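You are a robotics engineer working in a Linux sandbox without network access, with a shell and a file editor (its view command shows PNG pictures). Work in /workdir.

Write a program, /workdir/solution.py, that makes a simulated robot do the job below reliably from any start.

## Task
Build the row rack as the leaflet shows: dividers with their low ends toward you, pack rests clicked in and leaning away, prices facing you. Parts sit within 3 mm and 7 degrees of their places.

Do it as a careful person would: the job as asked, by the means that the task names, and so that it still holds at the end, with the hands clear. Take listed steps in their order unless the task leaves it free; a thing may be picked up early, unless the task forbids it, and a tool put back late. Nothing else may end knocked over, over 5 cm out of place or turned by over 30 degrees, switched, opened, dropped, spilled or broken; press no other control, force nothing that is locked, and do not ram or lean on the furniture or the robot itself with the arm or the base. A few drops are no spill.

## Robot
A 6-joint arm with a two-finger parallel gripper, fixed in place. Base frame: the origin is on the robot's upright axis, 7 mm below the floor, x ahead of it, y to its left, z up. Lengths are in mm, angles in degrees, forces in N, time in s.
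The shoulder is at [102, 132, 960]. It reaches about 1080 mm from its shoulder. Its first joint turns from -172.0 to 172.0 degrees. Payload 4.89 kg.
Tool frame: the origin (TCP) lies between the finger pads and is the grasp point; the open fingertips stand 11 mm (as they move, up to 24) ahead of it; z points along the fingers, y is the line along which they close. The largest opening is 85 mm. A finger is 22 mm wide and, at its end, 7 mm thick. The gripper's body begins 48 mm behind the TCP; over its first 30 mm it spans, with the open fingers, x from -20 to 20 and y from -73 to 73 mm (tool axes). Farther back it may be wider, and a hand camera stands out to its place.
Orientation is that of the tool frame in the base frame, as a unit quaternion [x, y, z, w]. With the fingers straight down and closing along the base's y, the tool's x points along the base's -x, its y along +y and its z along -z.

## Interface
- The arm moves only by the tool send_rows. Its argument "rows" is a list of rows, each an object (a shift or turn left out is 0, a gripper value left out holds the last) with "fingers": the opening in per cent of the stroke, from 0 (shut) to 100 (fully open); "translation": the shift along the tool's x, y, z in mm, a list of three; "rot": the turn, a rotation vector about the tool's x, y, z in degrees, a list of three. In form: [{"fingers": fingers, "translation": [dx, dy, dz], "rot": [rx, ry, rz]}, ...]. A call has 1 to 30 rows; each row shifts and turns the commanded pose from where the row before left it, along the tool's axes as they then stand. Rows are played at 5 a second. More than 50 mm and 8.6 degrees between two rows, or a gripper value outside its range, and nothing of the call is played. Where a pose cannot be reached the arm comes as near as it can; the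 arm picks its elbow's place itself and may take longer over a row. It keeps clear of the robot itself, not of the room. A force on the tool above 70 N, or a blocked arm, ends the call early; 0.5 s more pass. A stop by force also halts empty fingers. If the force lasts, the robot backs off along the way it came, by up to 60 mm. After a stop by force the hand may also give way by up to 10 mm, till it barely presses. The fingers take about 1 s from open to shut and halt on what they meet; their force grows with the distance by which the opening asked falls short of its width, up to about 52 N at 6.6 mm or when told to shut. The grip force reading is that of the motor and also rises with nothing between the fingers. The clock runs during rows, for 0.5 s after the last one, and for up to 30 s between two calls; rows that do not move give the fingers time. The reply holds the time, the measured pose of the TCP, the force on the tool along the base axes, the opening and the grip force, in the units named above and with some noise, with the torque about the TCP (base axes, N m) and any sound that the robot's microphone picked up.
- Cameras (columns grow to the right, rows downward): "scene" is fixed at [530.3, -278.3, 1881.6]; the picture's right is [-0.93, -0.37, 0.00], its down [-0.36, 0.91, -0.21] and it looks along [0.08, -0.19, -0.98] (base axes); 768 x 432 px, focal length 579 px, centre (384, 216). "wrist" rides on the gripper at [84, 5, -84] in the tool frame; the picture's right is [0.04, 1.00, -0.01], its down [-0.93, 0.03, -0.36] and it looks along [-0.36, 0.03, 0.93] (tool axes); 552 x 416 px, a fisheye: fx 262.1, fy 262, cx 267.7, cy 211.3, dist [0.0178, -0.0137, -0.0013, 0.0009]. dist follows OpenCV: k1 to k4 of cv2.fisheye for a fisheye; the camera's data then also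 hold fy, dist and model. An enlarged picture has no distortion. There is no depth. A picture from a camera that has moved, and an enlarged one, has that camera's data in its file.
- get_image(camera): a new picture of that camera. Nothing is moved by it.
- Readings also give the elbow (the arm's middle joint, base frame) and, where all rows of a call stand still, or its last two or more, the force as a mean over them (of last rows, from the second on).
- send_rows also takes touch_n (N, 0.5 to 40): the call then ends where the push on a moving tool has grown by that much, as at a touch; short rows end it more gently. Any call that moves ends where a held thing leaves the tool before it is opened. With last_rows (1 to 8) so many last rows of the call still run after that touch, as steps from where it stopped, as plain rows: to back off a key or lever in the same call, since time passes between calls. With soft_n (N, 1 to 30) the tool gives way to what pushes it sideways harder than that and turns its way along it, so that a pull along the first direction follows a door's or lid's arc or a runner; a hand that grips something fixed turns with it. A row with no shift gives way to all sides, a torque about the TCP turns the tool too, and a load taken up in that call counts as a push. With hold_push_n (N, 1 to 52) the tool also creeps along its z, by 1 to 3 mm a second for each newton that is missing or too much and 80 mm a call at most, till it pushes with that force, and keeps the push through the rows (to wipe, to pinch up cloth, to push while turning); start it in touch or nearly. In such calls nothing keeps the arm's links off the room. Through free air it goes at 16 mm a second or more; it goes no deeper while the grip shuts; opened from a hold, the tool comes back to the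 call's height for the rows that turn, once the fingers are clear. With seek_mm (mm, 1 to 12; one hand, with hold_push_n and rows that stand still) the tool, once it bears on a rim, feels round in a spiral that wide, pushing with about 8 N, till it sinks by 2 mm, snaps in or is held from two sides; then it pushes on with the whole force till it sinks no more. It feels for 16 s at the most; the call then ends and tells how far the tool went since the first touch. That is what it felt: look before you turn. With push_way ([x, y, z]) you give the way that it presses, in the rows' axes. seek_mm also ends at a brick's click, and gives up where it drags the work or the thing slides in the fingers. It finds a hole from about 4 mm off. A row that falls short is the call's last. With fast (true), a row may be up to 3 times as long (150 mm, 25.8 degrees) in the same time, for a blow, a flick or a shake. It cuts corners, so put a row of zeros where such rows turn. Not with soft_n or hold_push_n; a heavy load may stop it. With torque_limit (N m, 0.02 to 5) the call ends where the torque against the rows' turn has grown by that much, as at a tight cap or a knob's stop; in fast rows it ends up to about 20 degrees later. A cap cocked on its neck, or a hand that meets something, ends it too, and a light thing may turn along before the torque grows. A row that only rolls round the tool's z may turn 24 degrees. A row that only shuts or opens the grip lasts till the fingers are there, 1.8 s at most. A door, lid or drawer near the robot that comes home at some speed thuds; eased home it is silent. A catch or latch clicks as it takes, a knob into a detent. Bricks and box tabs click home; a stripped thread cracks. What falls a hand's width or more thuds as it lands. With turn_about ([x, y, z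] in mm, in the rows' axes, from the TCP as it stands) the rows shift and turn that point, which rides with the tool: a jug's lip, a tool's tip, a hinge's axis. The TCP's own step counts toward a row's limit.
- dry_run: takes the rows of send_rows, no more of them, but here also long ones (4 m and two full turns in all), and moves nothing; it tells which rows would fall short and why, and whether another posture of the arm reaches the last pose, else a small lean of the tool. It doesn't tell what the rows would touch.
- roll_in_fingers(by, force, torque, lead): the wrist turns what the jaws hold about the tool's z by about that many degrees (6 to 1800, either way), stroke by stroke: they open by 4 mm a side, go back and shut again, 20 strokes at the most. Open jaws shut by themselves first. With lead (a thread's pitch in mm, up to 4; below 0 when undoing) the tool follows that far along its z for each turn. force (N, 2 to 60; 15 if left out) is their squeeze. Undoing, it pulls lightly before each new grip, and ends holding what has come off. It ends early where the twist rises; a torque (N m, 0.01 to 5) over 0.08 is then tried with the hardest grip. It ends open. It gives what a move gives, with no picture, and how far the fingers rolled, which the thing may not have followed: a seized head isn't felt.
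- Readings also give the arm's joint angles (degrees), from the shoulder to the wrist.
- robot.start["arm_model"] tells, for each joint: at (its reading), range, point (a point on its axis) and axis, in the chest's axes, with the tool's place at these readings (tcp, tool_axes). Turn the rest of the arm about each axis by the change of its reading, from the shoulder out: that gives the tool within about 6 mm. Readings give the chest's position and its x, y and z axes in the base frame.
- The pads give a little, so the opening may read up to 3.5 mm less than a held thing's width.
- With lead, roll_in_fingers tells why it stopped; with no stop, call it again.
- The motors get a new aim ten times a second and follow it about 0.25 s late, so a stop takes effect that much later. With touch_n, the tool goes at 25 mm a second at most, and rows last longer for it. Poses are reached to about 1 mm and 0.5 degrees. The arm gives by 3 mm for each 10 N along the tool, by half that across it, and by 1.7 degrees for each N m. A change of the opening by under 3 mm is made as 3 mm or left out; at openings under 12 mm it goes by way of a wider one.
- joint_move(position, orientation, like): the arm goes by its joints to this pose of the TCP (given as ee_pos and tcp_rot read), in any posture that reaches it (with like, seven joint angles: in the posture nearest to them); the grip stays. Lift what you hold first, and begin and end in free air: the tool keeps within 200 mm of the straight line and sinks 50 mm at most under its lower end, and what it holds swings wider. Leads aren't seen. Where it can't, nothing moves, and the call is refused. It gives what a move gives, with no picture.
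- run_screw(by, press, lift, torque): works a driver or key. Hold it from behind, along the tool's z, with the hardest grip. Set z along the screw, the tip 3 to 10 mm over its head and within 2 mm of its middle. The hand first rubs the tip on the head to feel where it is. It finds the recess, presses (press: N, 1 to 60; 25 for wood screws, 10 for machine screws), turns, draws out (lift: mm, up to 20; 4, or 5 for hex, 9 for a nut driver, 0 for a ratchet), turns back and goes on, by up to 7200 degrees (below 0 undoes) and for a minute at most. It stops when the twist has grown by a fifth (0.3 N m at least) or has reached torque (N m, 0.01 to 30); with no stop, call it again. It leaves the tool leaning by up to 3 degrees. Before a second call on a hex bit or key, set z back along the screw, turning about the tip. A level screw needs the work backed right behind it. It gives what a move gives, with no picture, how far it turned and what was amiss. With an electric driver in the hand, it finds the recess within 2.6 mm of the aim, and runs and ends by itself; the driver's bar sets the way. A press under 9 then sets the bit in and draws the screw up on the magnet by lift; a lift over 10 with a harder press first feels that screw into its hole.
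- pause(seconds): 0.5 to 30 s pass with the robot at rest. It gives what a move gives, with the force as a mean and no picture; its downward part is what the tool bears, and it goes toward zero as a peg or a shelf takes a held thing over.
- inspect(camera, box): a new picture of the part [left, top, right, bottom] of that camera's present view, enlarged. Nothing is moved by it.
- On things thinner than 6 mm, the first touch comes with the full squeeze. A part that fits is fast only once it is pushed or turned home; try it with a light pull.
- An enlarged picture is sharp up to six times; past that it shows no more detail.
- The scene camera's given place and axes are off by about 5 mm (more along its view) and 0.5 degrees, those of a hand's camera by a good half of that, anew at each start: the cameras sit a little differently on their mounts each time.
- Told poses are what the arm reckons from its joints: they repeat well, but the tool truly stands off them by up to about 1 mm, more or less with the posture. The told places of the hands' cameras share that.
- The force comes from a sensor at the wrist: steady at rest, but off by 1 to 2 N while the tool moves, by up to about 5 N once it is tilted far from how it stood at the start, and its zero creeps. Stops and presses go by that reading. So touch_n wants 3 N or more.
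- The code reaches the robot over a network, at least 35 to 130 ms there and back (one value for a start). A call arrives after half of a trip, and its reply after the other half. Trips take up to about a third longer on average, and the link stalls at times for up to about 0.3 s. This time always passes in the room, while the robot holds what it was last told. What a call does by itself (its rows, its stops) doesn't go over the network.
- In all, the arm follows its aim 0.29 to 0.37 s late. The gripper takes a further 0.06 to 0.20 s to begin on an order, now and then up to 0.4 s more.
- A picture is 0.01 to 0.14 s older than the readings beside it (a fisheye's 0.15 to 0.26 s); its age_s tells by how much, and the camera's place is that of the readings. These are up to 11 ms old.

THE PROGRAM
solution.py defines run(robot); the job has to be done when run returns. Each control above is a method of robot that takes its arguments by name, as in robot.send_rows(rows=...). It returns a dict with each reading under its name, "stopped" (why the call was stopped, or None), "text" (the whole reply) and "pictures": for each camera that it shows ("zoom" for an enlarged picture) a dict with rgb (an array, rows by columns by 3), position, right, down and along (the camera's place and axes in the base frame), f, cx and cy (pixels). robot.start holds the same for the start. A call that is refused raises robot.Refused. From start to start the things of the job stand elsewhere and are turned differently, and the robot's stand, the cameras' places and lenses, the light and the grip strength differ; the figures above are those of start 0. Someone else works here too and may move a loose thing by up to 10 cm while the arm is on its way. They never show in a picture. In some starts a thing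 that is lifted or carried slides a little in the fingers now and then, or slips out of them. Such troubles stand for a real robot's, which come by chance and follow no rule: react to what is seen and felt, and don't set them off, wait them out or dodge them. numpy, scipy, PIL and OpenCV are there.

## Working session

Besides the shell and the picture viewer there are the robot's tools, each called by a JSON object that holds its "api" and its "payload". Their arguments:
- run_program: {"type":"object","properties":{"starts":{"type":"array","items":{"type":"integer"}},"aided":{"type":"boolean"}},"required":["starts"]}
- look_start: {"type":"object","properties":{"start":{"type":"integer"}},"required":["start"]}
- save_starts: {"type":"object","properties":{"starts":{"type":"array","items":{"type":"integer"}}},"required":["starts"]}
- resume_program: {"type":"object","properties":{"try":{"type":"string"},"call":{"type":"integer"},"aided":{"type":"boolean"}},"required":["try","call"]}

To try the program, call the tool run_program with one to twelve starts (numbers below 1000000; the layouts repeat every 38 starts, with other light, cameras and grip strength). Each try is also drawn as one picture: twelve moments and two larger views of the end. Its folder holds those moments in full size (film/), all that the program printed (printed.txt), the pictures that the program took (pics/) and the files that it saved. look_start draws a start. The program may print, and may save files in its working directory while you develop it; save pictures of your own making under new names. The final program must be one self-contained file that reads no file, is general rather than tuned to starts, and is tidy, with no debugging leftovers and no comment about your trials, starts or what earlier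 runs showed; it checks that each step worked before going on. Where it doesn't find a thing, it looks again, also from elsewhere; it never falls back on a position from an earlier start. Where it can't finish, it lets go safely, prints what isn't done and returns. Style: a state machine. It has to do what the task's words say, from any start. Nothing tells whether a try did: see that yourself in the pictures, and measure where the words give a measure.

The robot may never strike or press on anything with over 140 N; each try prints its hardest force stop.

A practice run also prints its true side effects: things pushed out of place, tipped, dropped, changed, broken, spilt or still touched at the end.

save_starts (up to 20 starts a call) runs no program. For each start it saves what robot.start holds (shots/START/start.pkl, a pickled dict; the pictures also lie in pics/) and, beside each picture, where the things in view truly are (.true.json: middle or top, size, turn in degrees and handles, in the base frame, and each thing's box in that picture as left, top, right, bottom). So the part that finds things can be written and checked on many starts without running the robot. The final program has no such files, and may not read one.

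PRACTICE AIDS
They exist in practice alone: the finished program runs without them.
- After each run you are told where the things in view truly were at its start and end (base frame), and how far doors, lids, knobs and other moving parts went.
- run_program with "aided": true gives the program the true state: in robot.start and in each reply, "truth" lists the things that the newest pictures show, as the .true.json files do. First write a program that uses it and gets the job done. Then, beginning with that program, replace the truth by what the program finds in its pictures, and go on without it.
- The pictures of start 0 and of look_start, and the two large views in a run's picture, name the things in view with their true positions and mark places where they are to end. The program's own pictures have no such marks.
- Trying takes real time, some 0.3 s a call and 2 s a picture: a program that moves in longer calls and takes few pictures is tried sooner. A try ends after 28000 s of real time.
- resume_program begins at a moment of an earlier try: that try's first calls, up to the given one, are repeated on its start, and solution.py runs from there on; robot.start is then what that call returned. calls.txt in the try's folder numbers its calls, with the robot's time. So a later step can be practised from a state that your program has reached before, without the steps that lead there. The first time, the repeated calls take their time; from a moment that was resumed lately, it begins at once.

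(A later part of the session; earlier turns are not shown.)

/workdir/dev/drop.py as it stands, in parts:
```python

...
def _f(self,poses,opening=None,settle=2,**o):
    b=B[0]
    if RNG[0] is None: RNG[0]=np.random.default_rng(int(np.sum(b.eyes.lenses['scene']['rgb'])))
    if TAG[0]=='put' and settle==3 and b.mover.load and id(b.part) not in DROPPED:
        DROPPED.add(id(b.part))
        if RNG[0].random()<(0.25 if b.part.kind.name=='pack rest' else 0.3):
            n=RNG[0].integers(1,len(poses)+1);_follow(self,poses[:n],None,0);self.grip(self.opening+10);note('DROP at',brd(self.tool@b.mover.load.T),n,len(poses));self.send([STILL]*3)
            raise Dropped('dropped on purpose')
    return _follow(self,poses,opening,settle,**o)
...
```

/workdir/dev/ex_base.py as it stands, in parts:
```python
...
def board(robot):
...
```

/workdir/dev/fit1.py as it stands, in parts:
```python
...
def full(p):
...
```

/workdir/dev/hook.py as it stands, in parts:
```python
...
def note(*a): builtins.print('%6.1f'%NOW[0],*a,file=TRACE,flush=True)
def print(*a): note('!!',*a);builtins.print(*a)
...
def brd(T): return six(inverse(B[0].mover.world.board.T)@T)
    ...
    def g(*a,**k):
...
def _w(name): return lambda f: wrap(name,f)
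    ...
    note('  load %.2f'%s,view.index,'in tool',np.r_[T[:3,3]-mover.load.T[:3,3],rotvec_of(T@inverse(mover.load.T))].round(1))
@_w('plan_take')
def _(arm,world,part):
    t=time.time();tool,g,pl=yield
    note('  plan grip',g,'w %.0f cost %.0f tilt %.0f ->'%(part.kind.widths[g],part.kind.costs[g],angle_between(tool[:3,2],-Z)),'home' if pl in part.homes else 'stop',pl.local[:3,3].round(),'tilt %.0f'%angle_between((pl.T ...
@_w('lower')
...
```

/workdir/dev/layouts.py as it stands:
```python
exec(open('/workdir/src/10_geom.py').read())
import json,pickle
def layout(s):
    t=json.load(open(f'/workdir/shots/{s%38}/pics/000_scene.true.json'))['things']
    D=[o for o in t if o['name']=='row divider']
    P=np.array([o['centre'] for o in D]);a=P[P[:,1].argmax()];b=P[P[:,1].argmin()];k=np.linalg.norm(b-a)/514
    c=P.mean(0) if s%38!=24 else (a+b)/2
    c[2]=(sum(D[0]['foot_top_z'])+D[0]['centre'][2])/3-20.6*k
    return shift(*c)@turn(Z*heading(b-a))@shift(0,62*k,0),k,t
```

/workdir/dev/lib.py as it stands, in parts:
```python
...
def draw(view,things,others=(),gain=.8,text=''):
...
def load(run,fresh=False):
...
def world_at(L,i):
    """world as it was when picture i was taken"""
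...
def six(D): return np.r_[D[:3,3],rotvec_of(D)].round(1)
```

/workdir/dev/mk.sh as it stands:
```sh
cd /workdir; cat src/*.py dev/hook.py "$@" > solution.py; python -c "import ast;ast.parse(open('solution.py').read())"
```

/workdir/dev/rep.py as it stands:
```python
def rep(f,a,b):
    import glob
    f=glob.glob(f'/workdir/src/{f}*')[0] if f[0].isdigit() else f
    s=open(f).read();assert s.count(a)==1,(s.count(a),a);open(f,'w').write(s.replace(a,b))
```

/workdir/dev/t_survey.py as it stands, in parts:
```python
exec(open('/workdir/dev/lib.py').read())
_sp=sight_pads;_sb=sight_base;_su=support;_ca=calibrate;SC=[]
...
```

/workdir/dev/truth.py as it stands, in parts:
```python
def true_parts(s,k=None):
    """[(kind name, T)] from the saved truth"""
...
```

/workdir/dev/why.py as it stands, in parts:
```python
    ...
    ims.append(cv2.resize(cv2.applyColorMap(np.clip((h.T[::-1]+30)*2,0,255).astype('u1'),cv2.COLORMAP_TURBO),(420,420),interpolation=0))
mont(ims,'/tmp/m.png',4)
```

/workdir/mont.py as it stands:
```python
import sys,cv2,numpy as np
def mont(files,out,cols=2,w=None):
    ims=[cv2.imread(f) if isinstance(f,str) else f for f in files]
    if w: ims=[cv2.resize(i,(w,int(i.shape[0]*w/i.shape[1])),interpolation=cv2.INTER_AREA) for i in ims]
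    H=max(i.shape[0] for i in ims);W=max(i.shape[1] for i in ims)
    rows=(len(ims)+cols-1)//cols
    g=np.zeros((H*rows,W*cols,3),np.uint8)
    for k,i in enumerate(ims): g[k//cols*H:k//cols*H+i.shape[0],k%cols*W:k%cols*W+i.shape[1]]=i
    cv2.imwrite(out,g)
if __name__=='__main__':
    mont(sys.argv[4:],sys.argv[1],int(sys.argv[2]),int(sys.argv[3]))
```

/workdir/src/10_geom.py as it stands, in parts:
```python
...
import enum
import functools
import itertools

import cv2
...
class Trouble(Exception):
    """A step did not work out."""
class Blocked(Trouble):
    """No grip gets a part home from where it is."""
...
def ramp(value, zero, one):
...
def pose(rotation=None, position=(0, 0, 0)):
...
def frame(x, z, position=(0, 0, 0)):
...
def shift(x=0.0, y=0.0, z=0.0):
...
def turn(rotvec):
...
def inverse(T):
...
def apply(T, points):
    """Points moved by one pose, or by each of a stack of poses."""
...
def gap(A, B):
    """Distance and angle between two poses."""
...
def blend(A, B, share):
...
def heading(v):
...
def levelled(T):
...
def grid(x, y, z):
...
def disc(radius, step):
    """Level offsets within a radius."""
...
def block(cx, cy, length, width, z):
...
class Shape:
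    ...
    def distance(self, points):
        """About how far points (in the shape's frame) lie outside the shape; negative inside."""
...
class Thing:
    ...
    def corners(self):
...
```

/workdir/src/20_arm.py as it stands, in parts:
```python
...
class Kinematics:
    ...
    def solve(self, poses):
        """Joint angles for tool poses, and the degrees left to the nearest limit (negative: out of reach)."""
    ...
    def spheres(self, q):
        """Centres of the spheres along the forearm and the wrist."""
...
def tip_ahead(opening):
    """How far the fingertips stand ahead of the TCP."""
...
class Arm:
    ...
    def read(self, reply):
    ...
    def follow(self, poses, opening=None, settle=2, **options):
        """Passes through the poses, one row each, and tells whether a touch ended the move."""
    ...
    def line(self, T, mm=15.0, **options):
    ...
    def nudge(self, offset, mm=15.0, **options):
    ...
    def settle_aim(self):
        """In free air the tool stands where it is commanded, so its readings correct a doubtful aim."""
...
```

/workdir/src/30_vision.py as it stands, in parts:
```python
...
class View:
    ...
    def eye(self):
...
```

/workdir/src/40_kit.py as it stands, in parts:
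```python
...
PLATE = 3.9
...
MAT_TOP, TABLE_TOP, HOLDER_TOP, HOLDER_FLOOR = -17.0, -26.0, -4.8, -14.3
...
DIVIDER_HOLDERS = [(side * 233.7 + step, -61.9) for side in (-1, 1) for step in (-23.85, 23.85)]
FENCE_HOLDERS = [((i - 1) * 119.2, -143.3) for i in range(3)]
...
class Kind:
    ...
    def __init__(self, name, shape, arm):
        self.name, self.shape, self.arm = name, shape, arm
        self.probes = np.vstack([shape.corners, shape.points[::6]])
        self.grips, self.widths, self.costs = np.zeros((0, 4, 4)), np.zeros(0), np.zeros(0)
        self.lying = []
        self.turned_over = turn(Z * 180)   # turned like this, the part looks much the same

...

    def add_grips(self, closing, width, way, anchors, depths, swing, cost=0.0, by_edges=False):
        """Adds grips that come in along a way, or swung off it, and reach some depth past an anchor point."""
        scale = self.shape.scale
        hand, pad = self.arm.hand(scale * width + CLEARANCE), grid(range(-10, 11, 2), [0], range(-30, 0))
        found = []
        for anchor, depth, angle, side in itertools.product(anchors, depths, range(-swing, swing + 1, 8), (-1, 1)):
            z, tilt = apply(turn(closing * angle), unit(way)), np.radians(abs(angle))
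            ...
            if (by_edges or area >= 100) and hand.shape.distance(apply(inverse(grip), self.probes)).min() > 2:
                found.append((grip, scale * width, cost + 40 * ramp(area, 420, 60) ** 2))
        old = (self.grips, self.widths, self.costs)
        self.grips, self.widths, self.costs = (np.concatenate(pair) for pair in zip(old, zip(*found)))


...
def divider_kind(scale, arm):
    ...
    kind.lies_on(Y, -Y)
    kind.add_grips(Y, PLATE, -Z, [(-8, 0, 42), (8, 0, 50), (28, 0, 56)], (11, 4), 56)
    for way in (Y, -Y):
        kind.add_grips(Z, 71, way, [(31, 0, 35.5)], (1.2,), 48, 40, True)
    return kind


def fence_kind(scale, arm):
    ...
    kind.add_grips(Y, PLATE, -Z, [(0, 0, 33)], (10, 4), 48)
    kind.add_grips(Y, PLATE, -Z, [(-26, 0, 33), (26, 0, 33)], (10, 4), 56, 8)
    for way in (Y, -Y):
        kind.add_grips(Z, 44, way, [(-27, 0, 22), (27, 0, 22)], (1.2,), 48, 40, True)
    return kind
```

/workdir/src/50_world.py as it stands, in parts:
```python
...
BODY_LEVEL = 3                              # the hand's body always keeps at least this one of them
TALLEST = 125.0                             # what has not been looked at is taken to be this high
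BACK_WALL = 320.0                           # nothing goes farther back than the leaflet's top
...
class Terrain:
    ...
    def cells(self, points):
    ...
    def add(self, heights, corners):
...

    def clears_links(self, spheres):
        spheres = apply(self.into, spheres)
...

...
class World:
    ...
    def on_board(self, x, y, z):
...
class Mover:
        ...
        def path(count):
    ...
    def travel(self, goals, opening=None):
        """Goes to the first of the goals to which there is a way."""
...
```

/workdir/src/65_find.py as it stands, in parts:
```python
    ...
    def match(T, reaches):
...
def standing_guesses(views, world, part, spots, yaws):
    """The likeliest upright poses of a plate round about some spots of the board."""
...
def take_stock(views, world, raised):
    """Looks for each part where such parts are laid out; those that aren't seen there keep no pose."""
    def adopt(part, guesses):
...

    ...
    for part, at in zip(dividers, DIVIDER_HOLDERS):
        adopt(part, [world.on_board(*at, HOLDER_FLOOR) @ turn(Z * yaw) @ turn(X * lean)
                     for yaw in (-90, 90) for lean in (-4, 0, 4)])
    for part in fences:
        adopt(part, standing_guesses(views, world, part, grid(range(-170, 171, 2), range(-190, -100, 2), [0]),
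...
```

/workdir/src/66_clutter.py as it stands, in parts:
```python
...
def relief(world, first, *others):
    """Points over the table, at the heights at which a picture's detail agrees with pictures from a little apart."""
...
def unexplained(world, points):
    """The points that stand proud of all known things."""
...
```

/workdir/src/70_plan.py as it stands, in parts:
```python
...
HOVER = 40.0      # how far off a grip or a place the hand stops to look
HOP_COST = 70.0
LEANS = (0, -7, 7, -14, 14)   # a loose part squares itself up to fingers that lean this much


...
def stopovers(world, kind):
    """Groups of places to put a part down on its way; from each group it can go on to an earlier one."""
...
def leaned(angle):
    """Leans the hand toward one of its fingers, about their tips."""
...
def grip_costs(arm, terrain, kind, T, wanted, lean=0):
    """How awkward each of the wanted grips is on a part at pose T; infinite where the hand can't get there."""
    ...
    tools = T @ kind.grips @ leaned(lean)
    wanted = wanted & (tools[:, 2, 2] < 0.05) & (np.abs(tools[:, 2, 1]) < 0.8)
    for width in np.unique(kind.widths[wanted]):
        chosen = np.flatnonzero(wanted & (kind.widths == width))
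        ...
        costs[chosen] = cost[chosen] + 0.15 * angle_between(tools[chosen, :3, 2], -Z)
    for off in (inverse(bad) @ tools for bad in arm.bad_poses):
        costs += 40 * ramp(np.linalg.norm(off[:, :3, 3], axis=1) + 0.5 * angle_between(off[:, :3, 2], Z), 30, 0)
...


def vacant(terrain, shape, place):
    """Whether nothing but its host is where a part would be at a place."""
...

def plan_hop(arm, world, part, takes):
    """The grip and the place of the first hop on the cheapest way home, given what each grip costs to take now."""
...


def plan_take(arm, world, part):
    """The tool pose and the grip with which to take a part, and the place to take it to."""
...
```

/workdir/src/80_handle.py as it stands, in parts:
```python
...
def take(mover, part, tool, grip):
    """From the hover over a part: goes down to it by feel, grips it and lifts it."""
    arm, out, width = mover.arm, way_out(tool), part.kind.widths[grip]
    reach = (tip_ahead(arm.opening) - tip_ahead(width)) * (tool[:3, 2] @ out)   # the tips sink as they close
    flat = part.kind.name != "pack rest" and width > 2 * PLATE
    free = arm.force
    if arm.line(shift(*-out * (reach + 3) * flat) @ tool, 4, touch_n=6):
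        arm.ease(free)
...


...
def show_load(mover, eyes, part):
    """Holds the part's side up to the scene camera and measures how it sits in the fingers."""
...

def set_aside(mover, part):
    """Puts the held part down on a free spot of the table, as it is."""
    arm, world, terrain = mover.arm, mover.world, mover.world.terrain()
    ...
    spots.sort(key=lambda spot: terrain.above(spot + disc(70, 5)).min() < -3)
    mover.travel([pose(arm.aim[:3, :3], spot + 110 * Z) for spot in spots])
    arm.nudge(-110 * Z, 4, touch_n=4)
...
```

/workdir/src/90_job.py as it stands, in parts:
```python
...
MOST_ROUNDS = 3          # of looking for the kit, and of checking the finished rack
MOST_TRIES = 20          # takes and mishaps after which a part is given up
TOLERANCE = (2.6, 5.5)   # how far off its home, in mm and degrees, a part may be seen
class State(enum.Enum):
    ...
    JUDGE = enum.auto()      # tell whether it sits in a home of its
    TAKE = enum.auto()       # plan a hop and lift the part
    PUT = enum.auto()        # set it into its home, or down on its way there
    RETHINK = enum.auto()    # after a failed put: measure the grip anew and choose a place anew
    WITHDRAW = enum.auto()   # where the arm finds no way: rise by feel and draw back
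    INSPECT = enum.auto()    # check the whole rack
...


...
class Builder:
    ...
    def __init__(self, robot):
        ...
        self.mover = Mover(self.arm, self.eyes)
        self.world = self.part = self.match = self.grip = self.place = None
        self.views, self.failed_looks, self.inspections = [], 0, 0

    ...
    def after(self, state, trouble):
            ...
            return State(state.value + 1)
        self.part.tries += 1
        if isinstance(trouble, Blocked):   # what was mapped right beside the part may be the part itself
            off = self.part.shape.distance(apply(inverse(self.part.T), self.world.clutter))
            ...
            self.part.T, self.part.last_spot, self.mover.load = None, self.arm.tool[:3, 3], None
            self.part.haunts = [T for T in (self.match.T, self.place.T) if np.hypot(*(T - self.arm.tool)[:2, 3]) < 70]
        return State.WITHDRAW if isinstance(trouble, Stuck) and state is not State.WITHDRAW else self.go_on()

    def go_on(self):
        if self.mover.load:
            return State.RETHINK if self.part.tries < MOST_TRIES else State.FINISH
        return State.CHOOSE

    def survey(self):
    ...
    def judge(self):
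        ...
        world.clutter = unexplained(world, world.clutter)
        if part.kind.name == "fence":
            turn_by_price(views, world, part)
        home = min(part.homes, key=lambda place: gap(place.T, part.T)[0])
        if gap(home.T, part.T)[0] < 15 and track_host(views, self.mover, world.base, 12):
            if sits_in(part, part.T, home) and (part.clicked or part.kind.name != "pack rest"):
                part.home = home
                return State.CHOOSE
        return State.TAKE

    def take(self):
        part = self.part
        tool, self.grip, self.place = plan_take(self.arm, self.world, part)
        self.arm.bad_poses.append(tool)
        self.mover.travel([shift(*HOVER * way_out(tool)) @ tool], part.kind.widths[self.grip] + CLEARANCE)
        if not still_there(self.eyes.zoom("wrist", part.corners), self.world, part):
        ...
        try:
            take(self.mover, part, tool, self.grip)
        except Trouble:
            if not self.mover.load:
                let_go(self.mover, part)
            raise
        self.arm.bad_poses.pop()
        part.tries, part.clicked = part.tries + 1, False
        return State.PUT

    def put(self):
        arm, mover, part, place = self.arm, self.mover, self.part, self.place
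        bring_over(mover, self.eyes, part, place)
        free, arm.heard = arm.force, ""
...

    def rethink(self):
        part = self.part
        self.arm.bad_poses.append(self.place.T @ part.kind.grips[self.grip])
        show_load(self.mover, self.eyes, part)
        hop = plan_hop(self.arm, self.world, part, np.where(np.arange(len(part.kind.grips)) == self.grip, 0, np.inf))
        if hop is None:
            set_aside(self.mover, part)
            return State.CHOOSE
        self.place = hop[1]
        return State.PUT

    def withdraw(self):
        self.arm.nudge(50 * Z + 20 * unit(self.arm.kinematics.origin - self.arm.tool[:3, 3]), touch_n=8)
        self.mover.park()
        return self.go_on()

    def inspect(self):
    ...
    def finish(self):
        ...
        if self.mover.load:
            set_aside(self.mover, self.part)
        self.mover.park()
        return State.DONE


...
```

```bash
cd /workdir && cp -r src /tmp/src_031 && cat > /tmp/e.py <<'EOF'
exec(open('/workdir/dev/rep.py').read())
rep('10','import functools\n','import functools\nimport heapq\n')
rep('40','''        self.grips, self.widths, self.costs = np.zeros((0, 4, 4)), np.zeros(0), np.zeros(0)
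''','''        box = zip(shape.corners.min(axis=0), shape.corners.max(axis=0))
        lattice = grid(*(np.linspace(low, high, int((high - low) / 4.5) + 2) for low, high in box))
        self.bulk = np.vstack([shape.corners, lattice[shape.distance(lattice) < 0.1]])
        self.centre = self.bulk.mean(axis=0)
        self.grips, self.widths, self.costs, self.by_edges = np.zeros((0, 4, 4)), np.zeros(0), np.zeros(0), np.zeros(0, bool)
''')
rep('40','''    def add_grips(''','''    def lies(self, T):
        """Whether a part at pose T lies rather than stands."""
        return max((T @ inverse(lying))[2, 2] for lying in self.lying) > 0.8

    def add_grips(''')
rep('40','''cost + 40 * ramp(area, 420, 60) ** 2))
        old = (self.grips, self.widths, self.costs)
        self.grips, self.widths, self.costs = (np''','''cost + 40 * ramp(area, 420, 60) ** 2, by_edges))
        old = (self.grips, self.widths, self.costs, self.by_edges)
        self.grips, self.widths, self.costs, self.by_edges = (np''')
rep('40','''(11, 4), 56)
''','''(11, 4), 56)
    kind.add_grips(Y, PLATE, X, [(-36, 0, 13)], (10, 4), 56, 15)
    kind.add_grips(Y, PLATE, -X, [(36, 0, 13), (36, 0, 54)], (10, 4), 56, 15)
''')
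rep('40','''(10, 4), 56, 8)
''','''(10, 4), 56, 8)
    for side in (-1, 1):
        kind.add_grips(Y, PLATE, -side * X, [(32 * side, 0, 12), (32 * side, 0, 31)], (10, 4), 56, 15)
''')
rep('50','''    def clears_links(''','''    def settled(self, kind, T):
        """The pose into which a lying part sinks and tips when it is pressed down at its centre."""
        centre, points = apply(T, kind.centre), apply(T, kind.bulk)
        above = self.above(points)
        ground = np.column_stack([(points - centre)[:, :2], -above])[above > -LEDGE]
        planes = ConvexHull(np.vstack([ground, block(0, 0, 9, 9, (-999, -998))])).equations
        *normal, offset = max(planes[planes[:, 2] > 0.3], key=lambda plane: plane[3] / plane[2])
        return shift(*centre - Z * offset / normal[2]) @ turn(np.degrees(np.cross(Z, normal))) @ shift(*-centre) @ T

    def clears_links(''')
rep('50','''TALLEST = 125.0 ''','''LEDGE = 3.5                                 # a lying part doesn't slide up a step this high
TALLEST = 125.0 ''')
rep('70','''LEANS = (0, -7, 7, -14, 14)   # a loose part squares itself up to fingers that lean this much
''','''LEANS = (0, -7, 7, -14, 14)   # a loose plate squares itself up to fingers that lean this much

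Hop = collections.namedtuple("Hop", "cost tool grip place", defaults=(np.inf, None, None, None))
''')
rep('70','''    wanted = wanted & (tools[:, 2, 2] < 0.05) & (np.abs(tools[:, 2, 1]) < 0.8)
''','''    wanted = wanted & (tools[:, 2, 2] < 0.05) & (np.abs(tools[:, 2, 1]) < np.where(kind.by_edges, 0.14, 0.8))
''')
s=open('/workdir/src/70_plan.py').read()
s=s[:s.index('def plan_hop(')]+'''def ways_home(arm, world, part, takes):
    """For each grip, what its cheapest way home costs and where that leads first; takes tells which grips matter."""
    kind, terrain = part.kind, world.terrain(but=part)
    homes = [home for home in part.homes if all(other.home is not home for other in world.parts)]
    homes.sort(key=lambda home: gap(home.T, arm.tool if part.T is None else part.T)[0])
    onward, targets = np.full(len(takes), np.inf), np.full(len(takes), None)
    for stage, group in enumerate([homes, *stopovers(world, kind)]):
        if np.min(takes + onward) < (min(stage, 3) + 0.3) * 1.3 * HOP_COST:
            break
        known = onward.copy()
        for rank, place in enumerate(group):
            if stage == 0 or vacant(terrain, kind.shape, place):
                wanted = np.isfinite(takes) | np.isfinite(known) | (place.depth > 0)
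                here = grip_costs(arm, terrain, kind, place.T, wanted)
                here = here + kind.costs + (HOP_COST + np.min(here + known) if stage else 5 * rank)
                targets[here < onward], onward = place, np.minimum(here, onward)
    return onward, targets


def plan_hop(arm, world, part):
    """How awkward it is to take a part, with which tool pose and grip, and where to; no place if there is no way."""
    kind, terrain = part.kind, world.terrain(but=part)
    takes = np.array([grip_costs(arm, terrain, kind, part.T, (kind.widths < 2 * PLATE) | (lean == 0), lean) + 8 * abs(lean)
                      for lean in LEANS])
    if np.isinf(takes).all():
        return Hop()
    onward, targets = ways_home(arm, world, part, takes.min(axis=0))
    lean, grip = np.unravel_index(np.argmin(takes + onward), takes.shape)
    if np.isinf(takes[lean, grip] + onward[grip]):
        return Hop()
    return Hop(takes[lean, grip], part.T @ kind.grips[grip] @ leaned(LEANS[lean]), grip, targets[grip])
'''
open('/workdir/src/70_plan.py','w').write(s)
open('/workdir/src/75_drag.py','w').write('''

# --------------------------------------------------------------------------- dragging a part to where it can be taken

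AWKWARD = 60.0          # a take that costs more than this is worth a drag
DRAG_STEP = (5, 5, 6)   # mm along the board's axes, and degrees
DRAG_OPENING = 16.0


def can_press(arm, terrain, kind, T, tools):
    """Those upright tool poses, set down on top of a part, and whether the hand has room at each."""
    points, centre, tools = apply(T, kind.bulk), apply(T, kind.centre), tools.copy()
    tools[:, 2, 3] = points[np.hypot(*(points - centre)[:, :2].T) < 18, 2].max() + tip_ahead(DRAG_OPENING)
    q, spare = arm.kinematics.solve(tools)
    good, hand = (spare > 1) & terrain.clears_links(arm.kinematics.spheres(q)), arm.hand(DRAG_OPENING)
    for points, level in ((hand.finger_points, 1), (hand.body_points, BODY_LEVEL)):
        good[good] = terrain.above(apply(tools[good], points), level).min(axis=1) > 1
    return tools, good


def drags(arm, world, part):
    """Where pressing fingertips can slide a lying part, the nearest first: the effort, the part's pose, the tool's track.

    A track ends soon after the part tips over or drops off a ledge, since it has to be measured anew there."""
    kind, terrain = part.kind, world.terrain(but=part)
    pivot = pose(world.board.T[:3, :3], apply(part.T, kind.centre))
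    tools, good = can_press(arm, terrain, kind, part.T,
                            np.array([pivot @ turn(Z * yaw) @ frame(X, -Z) for yaw in range(0, 360, 30)]))
    queue, seen = [(0, (0, 0, 0), part.T, tools[good, None], None)], {(0, 0, 0)}
    while queue and len(seen) < 9000:
        effort, cell, T, tracks, end = heapq.heappop(queue)
        if len(tracks) and any(cell):
            yield effort, T, tracks[len(tracks) // 2, :end]
        caught = np.sum(terrain.above(apply(T, kind.bulk), 1) < -LEDGE)
        for axis, sign in itertools.product(range(3), (-1, 1)):
            step = sign * DRAG_STEP[axis] * np.eye(3)[axis]
            after, about = tuple(np.add(cell, step)), pivot @ shift(*cell[:2])
            motion = about @ (turn(step) if axis == 2 else shift(*step)) @ inverse(about)
            if after in seen or np.sum(terrain.above(apply(motion @ T, kind.bulk), 1) < -LEDGE) > caught:
                continue
            seen.add(after)
            lying = terrain.settled(kind, motion @ T)
            upset = np.any(np.greater(gap(lying, motion @ T), (4, 6)))
            tools, good = can_press(arm, terrain, kind, lying, motion @ tracks[:, -1])
            if good.any() and kind.lies(lying):
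                heapq.heappush(queue, (effort + 1 + axis // 2 + 8 * upset, after, lying,
                                       np.concatenate([tracks, tools[:, None]], axis=1)[good],
                                       end or (tracks.shape[1] + 2 if upset else None)))


def plan_drag(arm, world, part, to_beat):
    """The tool's track that brings a part to where it is the least awkward to take, if that beats a given cost."""
    terrain, best = world.terrain(but=part), None
    onward = ways_home(arm, world, part, np.full(len(part.kind.grips), 1e6))[0]
    for effort, T, track in drags(arm, world, part):
        if 0.5 * effort > to_beat:
            break
        cost = 0.5 * effort + grip_costs(arm, terrain, part.kind, T, np.isfinite(onward)).min()
        if cost < to_beat:
            to_beat, best = cost, track
    return best


def drag(mover, track):
    """Sets the fingertips down on a part and slides it along, pressing all the way."""
    arm = mover.arm
    mover.travel([shift(z=HOVER) @ track[0]], DRAG_OPENING)
    touched = arm.line(shift(z=-8) @ track[0], 4, touch_n=4)
    if touched:
        level = [arm.aim @ inverse(track[0]) @ shift(z=track[0][2, 3] - T[2, 3]) @ T for T in track]
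        arm.follow([blend(a, b, share) for a, b in zip(level, level[1:]) for share in (0.5, 1)], hold_push_n=7)
    arm.nudge(HOVER * Z, 10)
    arm.settle_aim()
    if not touched:
        raise Trouble("the fingertips did not meet the part")
''')
rep('80','''    flat = part.kind.name != "pack rest" and width > 2 * PLATE
    free = arm.force
    if arm.line(shift(*-out * (reach + 3) * flat) @ tool''','''    free = arm.force
    if arm.line(shift(*-out * (reach + 3) * part.kind.by_edges[grip]) @ tool''')
rep('80','''def set_aside(mover, part):
    """Puts the held part down on a free spot of the table, as it is."""''','''def set_aside(mover, part, attitude):
    """Puts the held part down on a free spot of the table, with the tool tilted as in a given pose."""''')
rep('80','''[pose(arm.aim[:3, :3], spot + 110 * Z) for spot in spots]''','''[shift(*spot + 110 * Z) @ turn(Z * yaw) @ pose(attitude[:3, :3])
                  for spot in spots for yaw in (0, -45, 45, -90, 90)]''')
rep('90','''    TAKE = enum.auto()       # plan a hop and lift the part
''','''    PLAN = enum.auto()       # choose a grip and a place, or a drag
    DRAG = enum.auto()       # slide it to where it can be taken
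    TAKE = enum.auto()       # lift it
''')
rep('90','''    WITHDRAW = enum''','''    ASIDE = enum.auto()      # where that doesn't help: put it on the table
    WITHDRAW = enum''')
rep('90','''MOST_TRIES = 20 ''','''MOST_MISSES = 4          # mishaps with a part in the hand, after which it is put aside
MOST_TRIES = 30 ''')
rep('90','''self.match = self.grip = self.place = None
        self.views, self.failed_looks, self.inspections = [], 0, 0''','''self.match = self.hop = self.track = None
        self.views, self.failed_looks, self.misses, self.inspections = [], 0, 0, 0''')
rep('90','''        self.part.tries += 1
''','''        self.part.tries, self.misses = self.part.tries + 1, self.misses + 1
''')
rep('90','(self.match.T, self.place.T)','(self.match.T, self.hop.place.T)')
rep('90','''        if self.mover.load:
            return State.RETHINK if self.part.tries < MOST_TRIES else State.FINISH
        return State.CHOOSE
''','''        if not self.mover.load:
            return State.CHOOSE
        if self.misses <= MOST_MISSES:
            return State.RETHINK
        return State.ASIDE if self.misses <= 2 * MOST_MISSES else State.FINISH
''')
rep('90','''        if part.kind.name == "fence":
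            turn_by''','''        if part.kind.name != "pack rest" and part.kind.lies(part.T):
            lying = world.terrain(but=part).settled(part.kind, part.T)
            part.T = lying if np.all(np.less(gap(lying, part.T), (3, 5))) else part.T
        if part.kind.name == "fence":
            turn_by''')
rep('90','''        return State.TAKE

    def take(self):
        part = self.part
        tool, self.grip, self.place = plan_take(self.arm, self.world, part)
        self.arm.bad_poses.append(tool)
''','''        return State.PLAN

    def plan(self):
        part = self.part
        self.hop = plan_hop(self.arm, self.world, part)
        if self.hop.cost > AWKWARD and part.kind.lies(part.T):
            self.track = plan_drag(self.arm, self.world, part, self.hop.cost - 20)
            if self.track is not None:
                return State.DRAG
        if self.hop.place is None:
            raise Blocked(f"there is no way to take the {part.kind.name} home")
        return State.TAKE

    def drag(self):
        part = self.part
        drag(self.mover, self.track)
        part.T, part.tries = self.track[-1] @ inverse(self.track[0]) @ part.T, part.tries + 1
        part.T = self.world.terrain(but=part).settled(part.kind, shift(z=20) @ part.T)
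        return State.CHOOSE

    def take(self):
        part, (_, tool, grip, _) = self.part, self.hop
        self.arm.bad_poses.append(tool)
''')
rep('90','part.kind.widths[self.grip]','part.kind.widths[grip]')
rep('90','take(self.mover, part, tool, self.grip)','take(self.mover, part, tool, grip)')
rep('90','part.tries, part.clicked = part.tries + 1, False','part.tries, part.clicked, self.misses = part.tries + 1, False, 0')
rep('90','self.part, self.place\n','self.part, self.hop.place\n')
s=open('/workdir/src/90_job.py').read()
a,b=s.index('    def rethink'),s.index('    def withdraw')
s=s[:a]+'''    def rethink(self):
        part, grip = self.part, self.hop.grip
        self.arm.bad_poses.append(self.hop.place.T @ part.kind.grips[grip])
        show_load(self.mover, self.eyes, part)
        takes = np.where(np.arange(len(part.kind.grips)) == grip, 0, np.inf)
        place = ways_home(self.arm, self.world, part, takes)[1][grip]
        if place is None:
            return State.ASIDE
        self.hop = self.hop._replace(place=place)
        return State.PUT

    def aside(self):
        set_aside(self.mover, self.part, self.hop.tool)
        return State.CHOOSE

'''+s[b:]
s=s.replace('''            set_aside(self.mover, self.part)
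''','''            self.aside()
''')
open('/workdir/src/90_job.py','w').write(s)
rep('dev/hook.py','''@_w('plan_take')
def _(arm,world,part):
    t=time.time();tool,g,pl=yield
    note('  plan grip',g,''','''@_w('plan_drag')
def _(arm,world,part,c):
    t=time.time();r=yield
    note('  drag',None if r is None else (len(r),brd(r[0])[:3],brd(r[-1])[:3],six(r[-1]@inverse(r[0]))[5]),'%.1fs'%(time.time()-t))
@_w('plan_hop')
def _(arm,world,part):
    t=time.time();c,tool,g,pl=yield
    if pl: note('  plan %.0f grip'%c,g,''')
EOF
python /tmp/e.py && cat > dev/t_drag.py <<'EOF'
exec(open('/workdir/dev/lib.py').read())
# t_drag.py run:first-index ...
ims=[]
for a in sys.argv[1:]:
    run,i=a.split(':');i=int(i);L=load(run);arm=L['arm'];w,p=world_at(L,i);vs=[L['view'](j) for j in range(i,i+3)]
    k=w.parts.index(p);w=world_at(L,i+3)[0] if i+3<len(L['log']) else w;p=w.parts[k];t=w.terrain(p);B=inverse(w.board.T)
    print(a,p.kind.name,len(p.kind.grips),'centre',apply(B@p.T,p.kind.centre),'normal',(B@p.T)[:3,1],'settle',gap(t.settled(p.kind,p.T),p.T))
    ims.append(cv2.resize(draw(vs[0],[p],gain=.7,text=a),(360,360)));n=0
    for rnd in range(3):
        if p.kind.name!='pack rest' and p.kind.lies(p.T):
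            ly=t.settled(p.kind,p.T);p.T=ly if np.all(np.less(gap(ly,p.T),(3,5))) else p.T
        h=w.terrain().levels[0];c=t.cells(apply(t.into,p.middle));h=np.pad(h,120,mode='edge')[c[0]:c[0]+240,c[1]:c[1]+240]
        ims.append(cv2.resize(cv2.applyColorMap(np.clip((h.T[::-1]+30)*4,0,255).astype('u1'),cv2.COLORMAP_TURBO),(360,360),interpolation=0));n+=1
        t0=time.time();hop=plan_hop(arm,w,p);print('  hop %.0f'%hop.cost,hop.place and (p.kind.widths[hop.grip],hop.place.local[:3,3]),'%.0fs'%(time.time()-t0))
        if hop.cost<=AWKWARD or not p.kind.lies(p.T): break
        t0=time.time();tr=plan_drag(arm,w,p,hop.cost-20);print('  drag',None if tr is None else (len(tr),(B@tr[0])[:3,3],(B@tr[-1])[:3,3],six(tr[-1]@inverse(tr[0]))[5]),'%.0fs'%(time.time()-t0),flush=True)
        if tr is None: break
        p.T=t.settled(p.kind,shift(z=20)@tr[-1]@inverse(tr[0])@p.T)
    ims+=[np.zeros((360,360,3),'u1')]*(3-n)
mont(ims,'/tmp/m.png',4)
EOF
time python dev/t_drag.py 030_start38027:177 030_start38027:184 030_start38037:173 030_start38028:124
```

```text
030_start38027:177 fence 504 centre [  -5.68 -114.33   -6.89] normal [-0.    0.37  0.93] settle (np.float64(0.08810811450562883), np.float64(0.30919743655823073))
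  hop inf None 0s
  drag (7, array([  -5.7 , -114.32,   25.9 ]), array([  -5.69, -134.32,   26.74]), np.float64(-12.0)) 10s
  hop 0 (np.float64(43.91656761183545), array([209.45, -39.82,  29.24])) 3s
030_start38027:184 fence 504 centre [  -5.38 -109.06  -13.46] normal [-0.03 -0.    1.  ] settle (np.float64(1.5475417636830178), np.float64(1.8024122634200512))
  hop inf None 0s
  drag (34, array([  -5.39, -109.05,   11.42]), array([144.61, -94.05,  11.42]), np.float64(-0.0)) 12s
  hop 57 (np.float64(43.91656761183545), array([209.45, -83.74,  29.24])) 3s
030_start38037:173 fence 500 centre [   4.58 -197.08  -20.47] normal [ 0.01  0.17 -0.99] settle (np.float64(2.0601974235655556), np.float64(2.2322114864267557))
  hop inf None 0s
  drag (6, array([   4.54, -197.13,   10.72]), array([   4.56, -207.14,    9.89]), np.float64(18.0)) 9s
  hop 5 (np.float64(42.95069373568061), array([ -21.48, -139.88,   28.6 ])) 3s
030_start38028:124 divider 406 centre [-183.64  -60.81   -2.98] normal [ 0.4  -0.    0.92] settle (np.float64(0.651661351037993), np.float64(2.3357995086320615))
  hop inf None 0s
  drag None 3s
real	0m48.029s
user	0m48.014s
sys	0m0.144s
```

View /tmp/m.png

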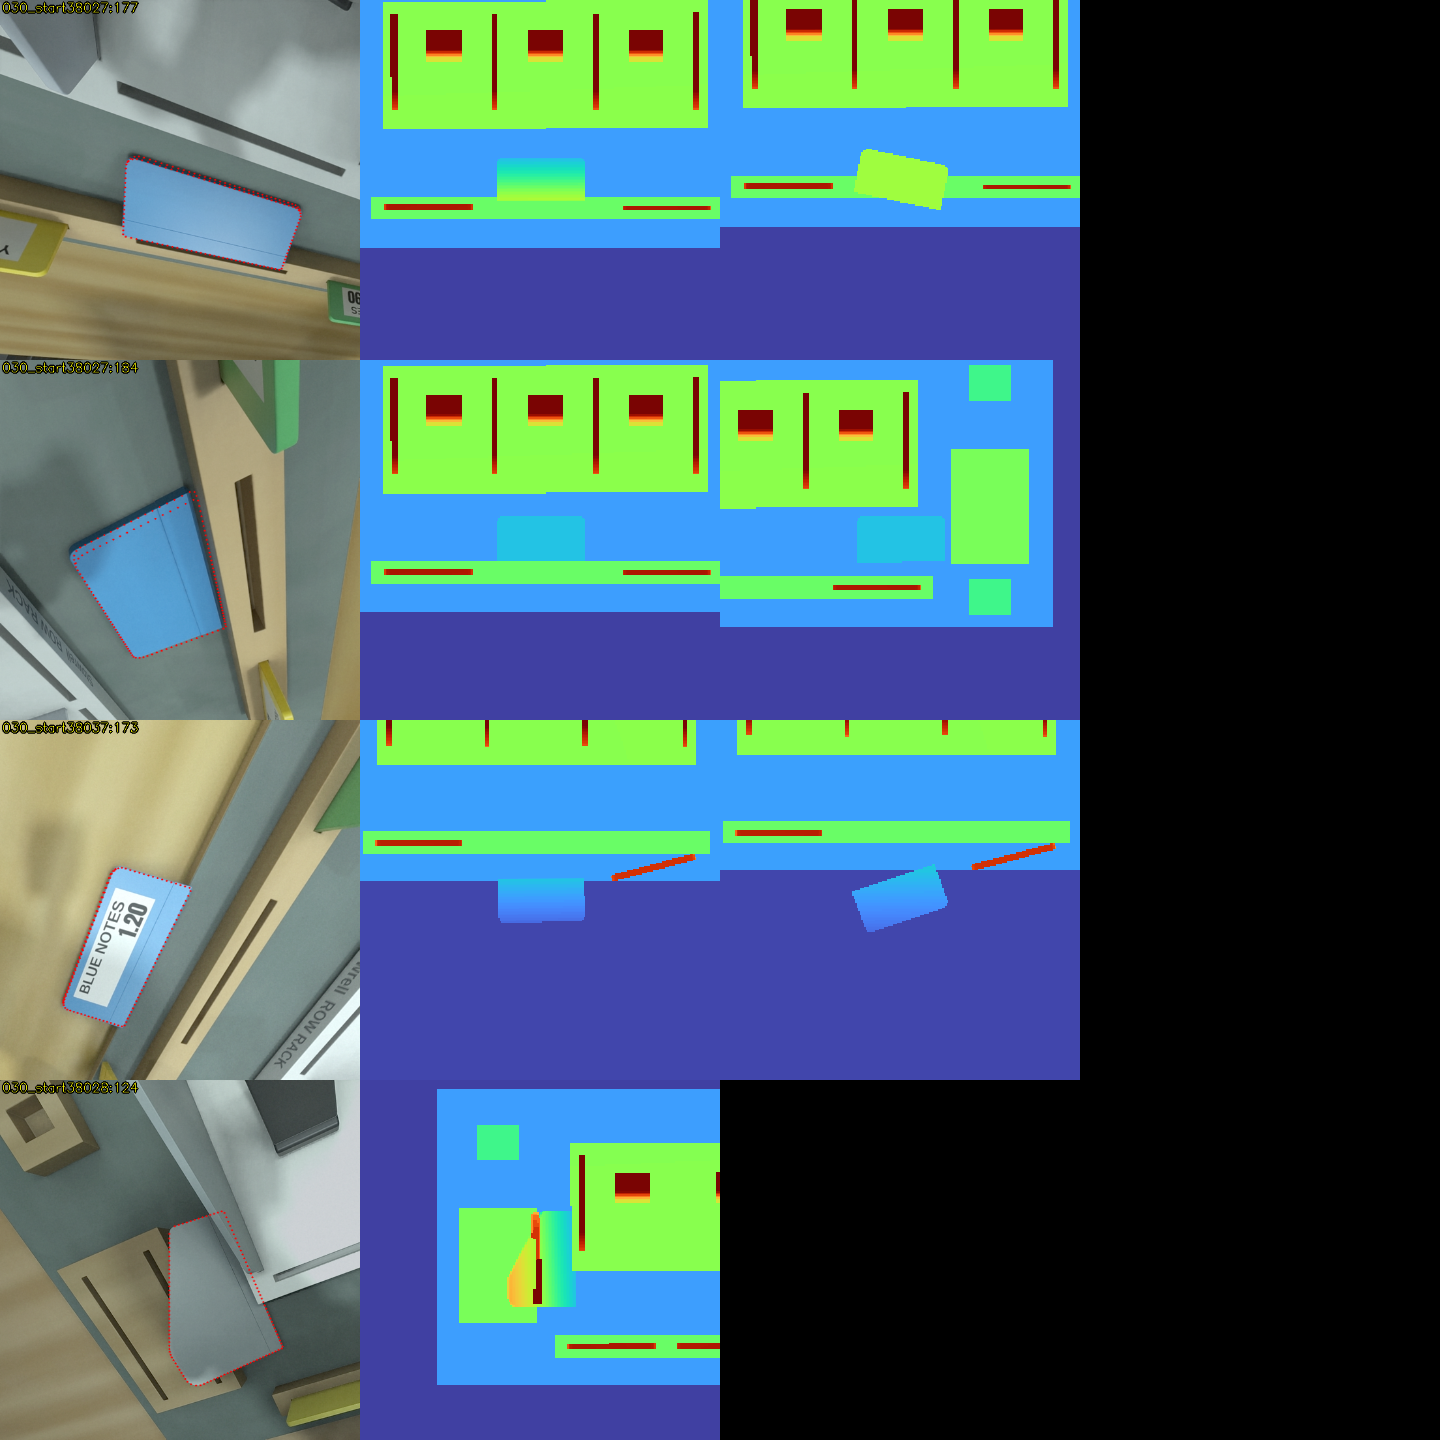

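```bash
cd /workdir && cat > /tmp/e.py <<'EOF'
exec(open('/workdir/dev/rep.py').read())
rep('70','''    for off in (inverse(bad)''','''    costs += 600 * np.abs(tools[:, 2, 1]) * kind.by_edges
    for off in (inverse(bad)''')
rep('75','''def drags(arm''','''def upsets(terrain, kind, T):
    """Whether a part that has been slid to pose T tips over or drops there."""
    return np.any(np.greater(gap(terrain.settled(kind, T), T), (4, 6)))


def drags(arm''')
rep('75','''            lying = terrain.settled(kind, motion @ T)
            upset = np.any(np.greater(gap(lying, motion @ T), (4, 6)))
''','''            lying, upset = terrain.settled(kind, motion @ T), upsets(terrain, kind, motion @ T)
''')
rep('75','''        if cost < to_beat:
''','''        if cost < to_beat and not any(upsets(terrain, part.kind, shift(*off) @ T) for off in disc(6, 6)):
''')
EOF
python /tmp/e.py; cat dev/t_stock.py; python dev/t_drag.py 030_start38027:177 030_start38027:184 030_start38037:173 >/tmp/o.txt; cat /tmp/o.txt; python - <<'EOF'
exec(open('/workdir/dev/lib.py').read())
for s in range(38):
    if s==24: continue
    TB,k,t=layout(s);out=[]
    for n,T in true_parts(s):
        D=inverse(levelled(TB))@T
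        if n=='divider':
            d=min(np.hypot(*(D[:2,3]/k-np.array(h))) for h in DIVIDER_HOLDERS)
            if d>5: out.append(('d',(D[:3,3]/k).round(),round(heading(D[:3,0]))))
        if n=='fence':
            d=min(np.hypot(*(D[:2,3]/k-np.array(h))) for h in FENCE_HOLDERS)
            if d>5: out.append(('f',(D[:3,3]/k).round(),round(heading(D[:3,0]))))
    if out or len(true_parts(s))!=10: print(s,len(true_parts(s)),*[f'{a}{b}{c}' for a,b,c in out])
EOF
```

```text
exec(open('/workdir/dev/lib.py').read())
_bm=best_match
def best_match(v,w,p,g):
    r=_bm(v,w,p,g);p.score=r[0];S.append(r[0]);return r
for d in sorted(glob.glob('runs/'+sys.argv[1])):
    L=load(d[5:]);w=World(L['base'],L['scale']);w.board.T=L['board'];k=w.scale;arm=L['arm'];S=[]
    if L['tagged']('stock'):
        st=L['tagged']('stock');tr=[st[i:i+3] for i in range(0,21,3)];vs=L['tagged']('survey')[2::2]+st[0:21:3]+st[21:];w.base.T,w.board.T=L['log'][st[0].index]['world'][:2]
    else:
        vs=L['tagged']('survey','over','tile')[2:];st=L['tagged']('over','side');tr=[st[i:i+3] for i in range(0,21,3)]
    t0=time.time();place_leaflet(w,vs);w.parts=kit_parts(w,arm,read_leaflet(w,vs));w.clutter=unexplained(w,np.vstack([relief(w,*t) for t in tr]))
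    take_stock(vs,w);TP=true_parts(L['s']);o=''
    for p in w.parts:
        if p.T is None: o+=' NONE(%.2f)'%getattr(p,'score',-1);continue
        if p.kind.name=='fence': turn_by_price(vs,w,p)
        g=min(gap(p.T@shift(*p.shape.middle),T@shift(*p.shape.middle)) for n,T in TP)
        if p.kind.name!='divider' or g[0]>3: o+=' %s%.2f(%.1f,%.0f)'%(p.kind.name[0],p.score,*g)+('%.1f'%p.price_seen if p.price_seen else '')
    print(d[-2:],np.array(S[7:-3]),o,'%.0fs'%(time.time()-t0))
    pickle.dump(([p.T for p in w.parts],w.leaflet.T,w.leaflet.shape.scale),open(d+'/stock.pkl','wb'))
030_start38027:177 fence 504 centre [  -5.68 -114.33   -6.89] normal [-0.    0.37  0.93] settle (np.float64(0.08810811450562883), np.float64(0.30919743655823073))
  hop inf None 0s
  drag (8, array([  -5.7 , -114.32,   25.9 ]), array([  -5.69, -139.32,   26.19]), np.float64(-12.0)) 13s
  hop 0 (np.float64(43.91656761183545), array([209.45, -39.82,  29.24])) 3s
030_start38027:184 fence 504 centre [  -5.38 -109.06  -13.46] normal [-0.03 -0.    1.  ] settle (np.float64(1.5475417636830178), np.float64(1.8024122634200512))
  hop inf None 0s
  drag (34, array([  -5.39, -109.05,   11.42]), array([144.61, -94.05,  11.42]), np.float64(-0.0)) 14s
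  hop 57 (np.float64(43.91656761183545), array([209.45, -83.74,  29.24])) 3s
030_start38037:173 fence 500 centre [   4.58 -197.08  -20.47] normal [ 0.01  0.17 -0.99] settle (np.float64(2.0601974235655556), np.float64(2.2322114864267557))
  hop inf None 0s
  drag (3, array([   4.54, -197.13,   10.72]), array([   4.55, -207.12,    2.95]), np.float64(-0.0)) 15s
  hop inf None 0s
  drag (4, array([   4.55, -207.12,    2.95]), array([   4.55, -222.12,    2.95]), np.float64(-0.0)) 10s
  hop 1 (np.float64(42.95069373568061), array([251.41, -38.95,  28.6 ])) 4s
0 10 f[ -16. -164.  -18.]-170
1 10 f[-119. -168.  -18.]-165
2 10 f[ 110. -129.  -18.]0 f[  -2. -159.  -18.]-3 f[-119. -158.  -18.]-178
5 10 f[ 107. -130.  -18.]1 f[   6. -163.  -18.]6
7 10 f[-147.  -85.  -16.]0
8 10 f[ 124. -158.  -18.]-178 f[-112. -161.  -18.]-180
10 10 f[   9. -158.  -18.]-180
14 10 f[ -11. -162.  -18.]173
16 10 f[-117. -129.  -18.]-2 f[ -15. -166.  -18.]165
19 10 f[ 118. -160.  -18.]-180 f[-120. -161.  -18.]-178
21 10 f[-124. -156.  -19.]178
23 10 f[ 113. -157.  -18.]179 f[  16. -162.  -18.]172
25 10 f[-118. -127.  -18.]-178
26 10 f[ 125. -157.  -18.]179 f[-121. -128.  -18.]178
28 10 d[-194.  -57.  -17.]-89 f[ 132. -131.  -18.]-2
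29 10 f[  12. -163.  -18.]170
31 10 f[  -2. -163.  -18.]-177
33 10 f[-122. -156.  -18.]-180 f[ 117. -157.  -18.]-179
37 10 f[   5. -157.  -19.]-179 f[ 120. -168.  -19.]-165
```

```bash
cd /workdir && cat > /tmp/e.py <<'EOF'
exec(open('/workdir/dev/rep.py').read())
rep('65','''        adopt(part, [world.on_board(*at, HOLDER_FLOOR) @ turn(Z * yaw) @ turn(X * lean)
                     for yaw in (-90, 90) for lean in (-4, 0, 4)])
''','''        in_slot = [world.on_board(*at, HOLDER_FLOOR) @ turn(Z * yaw) @ turn(X * lean)
                   for yaw in (-90, 90) for lean in (-4, 0, 4)]
        spots = grid(range(-30, 31, 2), range(-24, 25, 2), [0]) + (*at, 0)
        adopt(part, in_slot + standing_guesses(views, world, part, spots, [*range(-111, -68, 3), *range(69, 112, 3)]))
''')
rep('dev/t_stock.py','w.clutter=unexplained(w,np.vstack([relief(w,*t) for t in tr]))\n    take_stock(vs,w);','rel=[relief(w,*t) for t in tr]\n    take_stock(vs,w,np.vstack(rel));')
rep('dev/t_stock.py',"or g[0]>3","or 1")
EOF
python /tmp/e.py; (python dev/t_stock.py '030_start3802[89]' > /tmp/o1.txt 2>&1 &  python dev/t_stock.py '030_start3803[05]' > /tmp/o2.txt 2>&1; wait); cat /tmp/o1.txt /tmp/o2.txt
```

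```text
28 [0.77 0.81 0.88 0.43 0.39 0.64]  p0.88(1.1,1) p0.80(1.4,16) p0.77(0.9,0) d0.92(2.9,1) d0.84(1.0,1) d0.86(0.8,1) d0.89(1.3,1) f0.67(9.4,1)3.3 f0.88(0.8,1)2.6 f0.89(1.0,1)3.6 44s
29 [0.83 0.65 0.85 0.46 0.44 0.41]  p0.85(2.0,6) p0.83(0.5,1) p0.82(2.5,19) d0.93(1.3,1) d0.90(0.8,2) d0.84(1.4,1) d0.85(1.2,1) f0.83(0.9,2)2.2 f0.93(1.7,0)3.6 f0.86(1.3,0)2.4 48s
30 [0.77 0.83 0.8  0.42 0.4  0.34]  p0.82(0.8,1) p0.80(1.2,3) p0.78(0.5,15) d0.90(2.4,2) d0.95(1.7,0) d0.94(1.6,0) d0.96(1.2,0) f0.87(1.2,0)4.2 f0.85(1.3,1)4.6 f0.85(0.9,0)4.5 50s
35 [0.8  0.75 0.77 0.46 0.36 0.41]  p0.80(0.3,1) p0.77(0.6,1) p0.75(1.2,0) d0.89(0.8,1) d0.88(0.9,1) d0.89(0.2,0) d0.81(0.6,1) f0.96(0.5,0)6.5 f0.93(0.8,0)5.2 f0.88(0.5,0)7.6 51s
```

```bash
cd /workdir && cat > dev/t_plan2.py <<'EOF'
exec(open('/workdir/dev/lib.py').read())
# plans the whole job from the world as it was logged after the stock
for d in sorted(glob.glob('runs/'+sys.argv[1])):
    if not os.path.exists(d+'/log.pkl'): continue
    L=load(d[5:]);arm=L['arm'];idx=[i for i,e in enumerate(L['log']) if e['tag']=='locate']
    if not idx: continue
    w,_=world_at(L,idx[0]);line=d[-2:];t0=time.time()
    for p in w.parts:
        if p.T is None: line+=' NONE';continue
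        txt=' '+p.kind.name[0]
        for hops in range(1,6):
            hop=plan_hop(arm,w,p)
            if hop.cost>AWKWARD and p.kind.lies(p.T):
                tr=plan_drag(arm,w,p,hop.cost-20)
                if tr is not None:
                    txt+='>DRAG(%.0f,%d)'%(hop.cost,len(tr));p.T=w.terrain(p).settled(p.kind,shift(z=20)@tr[-1]@inverse(tr[0])@p.T);continue
            if hop.place is None: txt+=' FAIL';p.T=None;hops=9;break
            g,pl=hop.grip,hop.place;c2=grip_costs(arm,w.terrain(p),p.kind,pl.T,True)[g]
            txt+='>%.0f/%.0f/%.0f'%(hop.cost,p.kind.costs[g],c2)+('T' if not pl.depth else '');p.T=pl.T
            if pl in p.homes: p.home=pl;break
        if hops>2 or (hops>1 and p.kind.name!='pack rest') or hop.cost>30: line+=txt
    print(line,'%.0fs'%(time.time()-t0),flush=True)
EOF
(timeout 560 python dev/t_plan2.py '030*' > /tmp/o1.txt 2>&1 &  timeout 560 python dev/t_plan2.py '029*' > /tmp/o2.txt 2>&1; wait); cat /tmp/o2.txt /tmp/o1.txt
```

```text
08 p>3/1/0T>10/21/8>0/0/0 12s
10 p>0/9/0T>10/20/27>0/0/0 p>1/5/0T>10/20/27>0/0/0 p>1/5/0T>10/20/27>0/0/0 15s
11 p>0/2/0T>10/20/7>2/0/1 p>13/2/7T>10/26/7>5/40/4 NONE 11s
13 p>32/26/35 p>4/1/4T>8/15/10>0/0/0 10s
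15 p>36/34/1T>10/19/7>16/0/0 p>1/1/0T>10/19/7>4/40/4 13s
16 p>1/3/1T>7/16/9>0/0/0 p>2/8/2T>7/16/9>0/0/0 p>1/6/1T>7/16/9>5/7/10 13s
17 p>0/8/0T>10/17/8>0/0/0 p>0/2/1T>10/17/8>0/0/0 p>3/8/0T>10/17/8>0/0/0 15s
19 p>0/9/0T>8/19/8>0/0/0 10s
20 p>6/22/2T>7/13/9>0/0/0 p>4/4/4T>7/13/9>6/3/4 9s
22 p>0/5/0T>10/21/7>0/0/0 p>0/2/1T>10/21/7>0/0/0 p>1/1/0T>10/21/7>0/0/0 f FAIL 13s
23 p>0/1/0T>33/28/7>0/0/0 p FAIL 38s
25 p>5/22/5T>10/20/7>0/0/0 8s
26 p>0/15/0T>7/15/9>0/0/0 p>4/1/5T>7/15/9>0/0/0 12s
27 p>0/9/0T>10/20/32>0/0/0 p>25/2/0T>10/20/32>0/0/0 13s
28 p>0/2/0T>10/27/7>0/0/0 p>3/6/1T>10/27/7>32/1/2 p>10/22/5T>10/21/12>4/40/4 d>112/46/5 14s
29 p>0/24/0T>8/19/8>0/0/0 10s
30 p>0/22/0T>10/17/24>0/0/0 11s
31 p>6/8/2T>8/18/8>0/0/0 p>0/22/0T>8/18/8>4/40/4 p>0/8/0T>10/21/7>4/40/4 14s
32 p>1/10/0T>10/22/7>0/1/0 p>12/32/6T>10/22/7>0/1/0 11s
33 p>0/10/0T>8/20/8>0/0/0 p>4/2/4T>8/20/8>0/0/0 11s
34 p>0/1/0T>8/16/8>0/0/0 p>0/5/0T>8/16/8>0/0/0 12s
35 p>0/2/1T>8/20/8>0/0/0 p>0/2/1T>8/20/8>0/0/0 13s
36 p>1/17/0T>8/22/8>0/1/0 p>2/3/4T>8/22/8>0/1/0 f>138/21/9 12s
37 p>0/10/0T>8/19/8>0/0/0 p>3/2/4T>8/19/8>0/0/0 10s
```

```bash
cd /workdir && sed -i "s/(0.25 if b.part.kind.name=='pack rest' else 0.3)/(0.2 if b.part.kind.name=='pack rest' else 0.35)/" dev/drop.py && sh dev/mk.sh dev/drop.py && python -m pyflakes solution.py 2>/dev/null | head
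```

```text
(no output)
```

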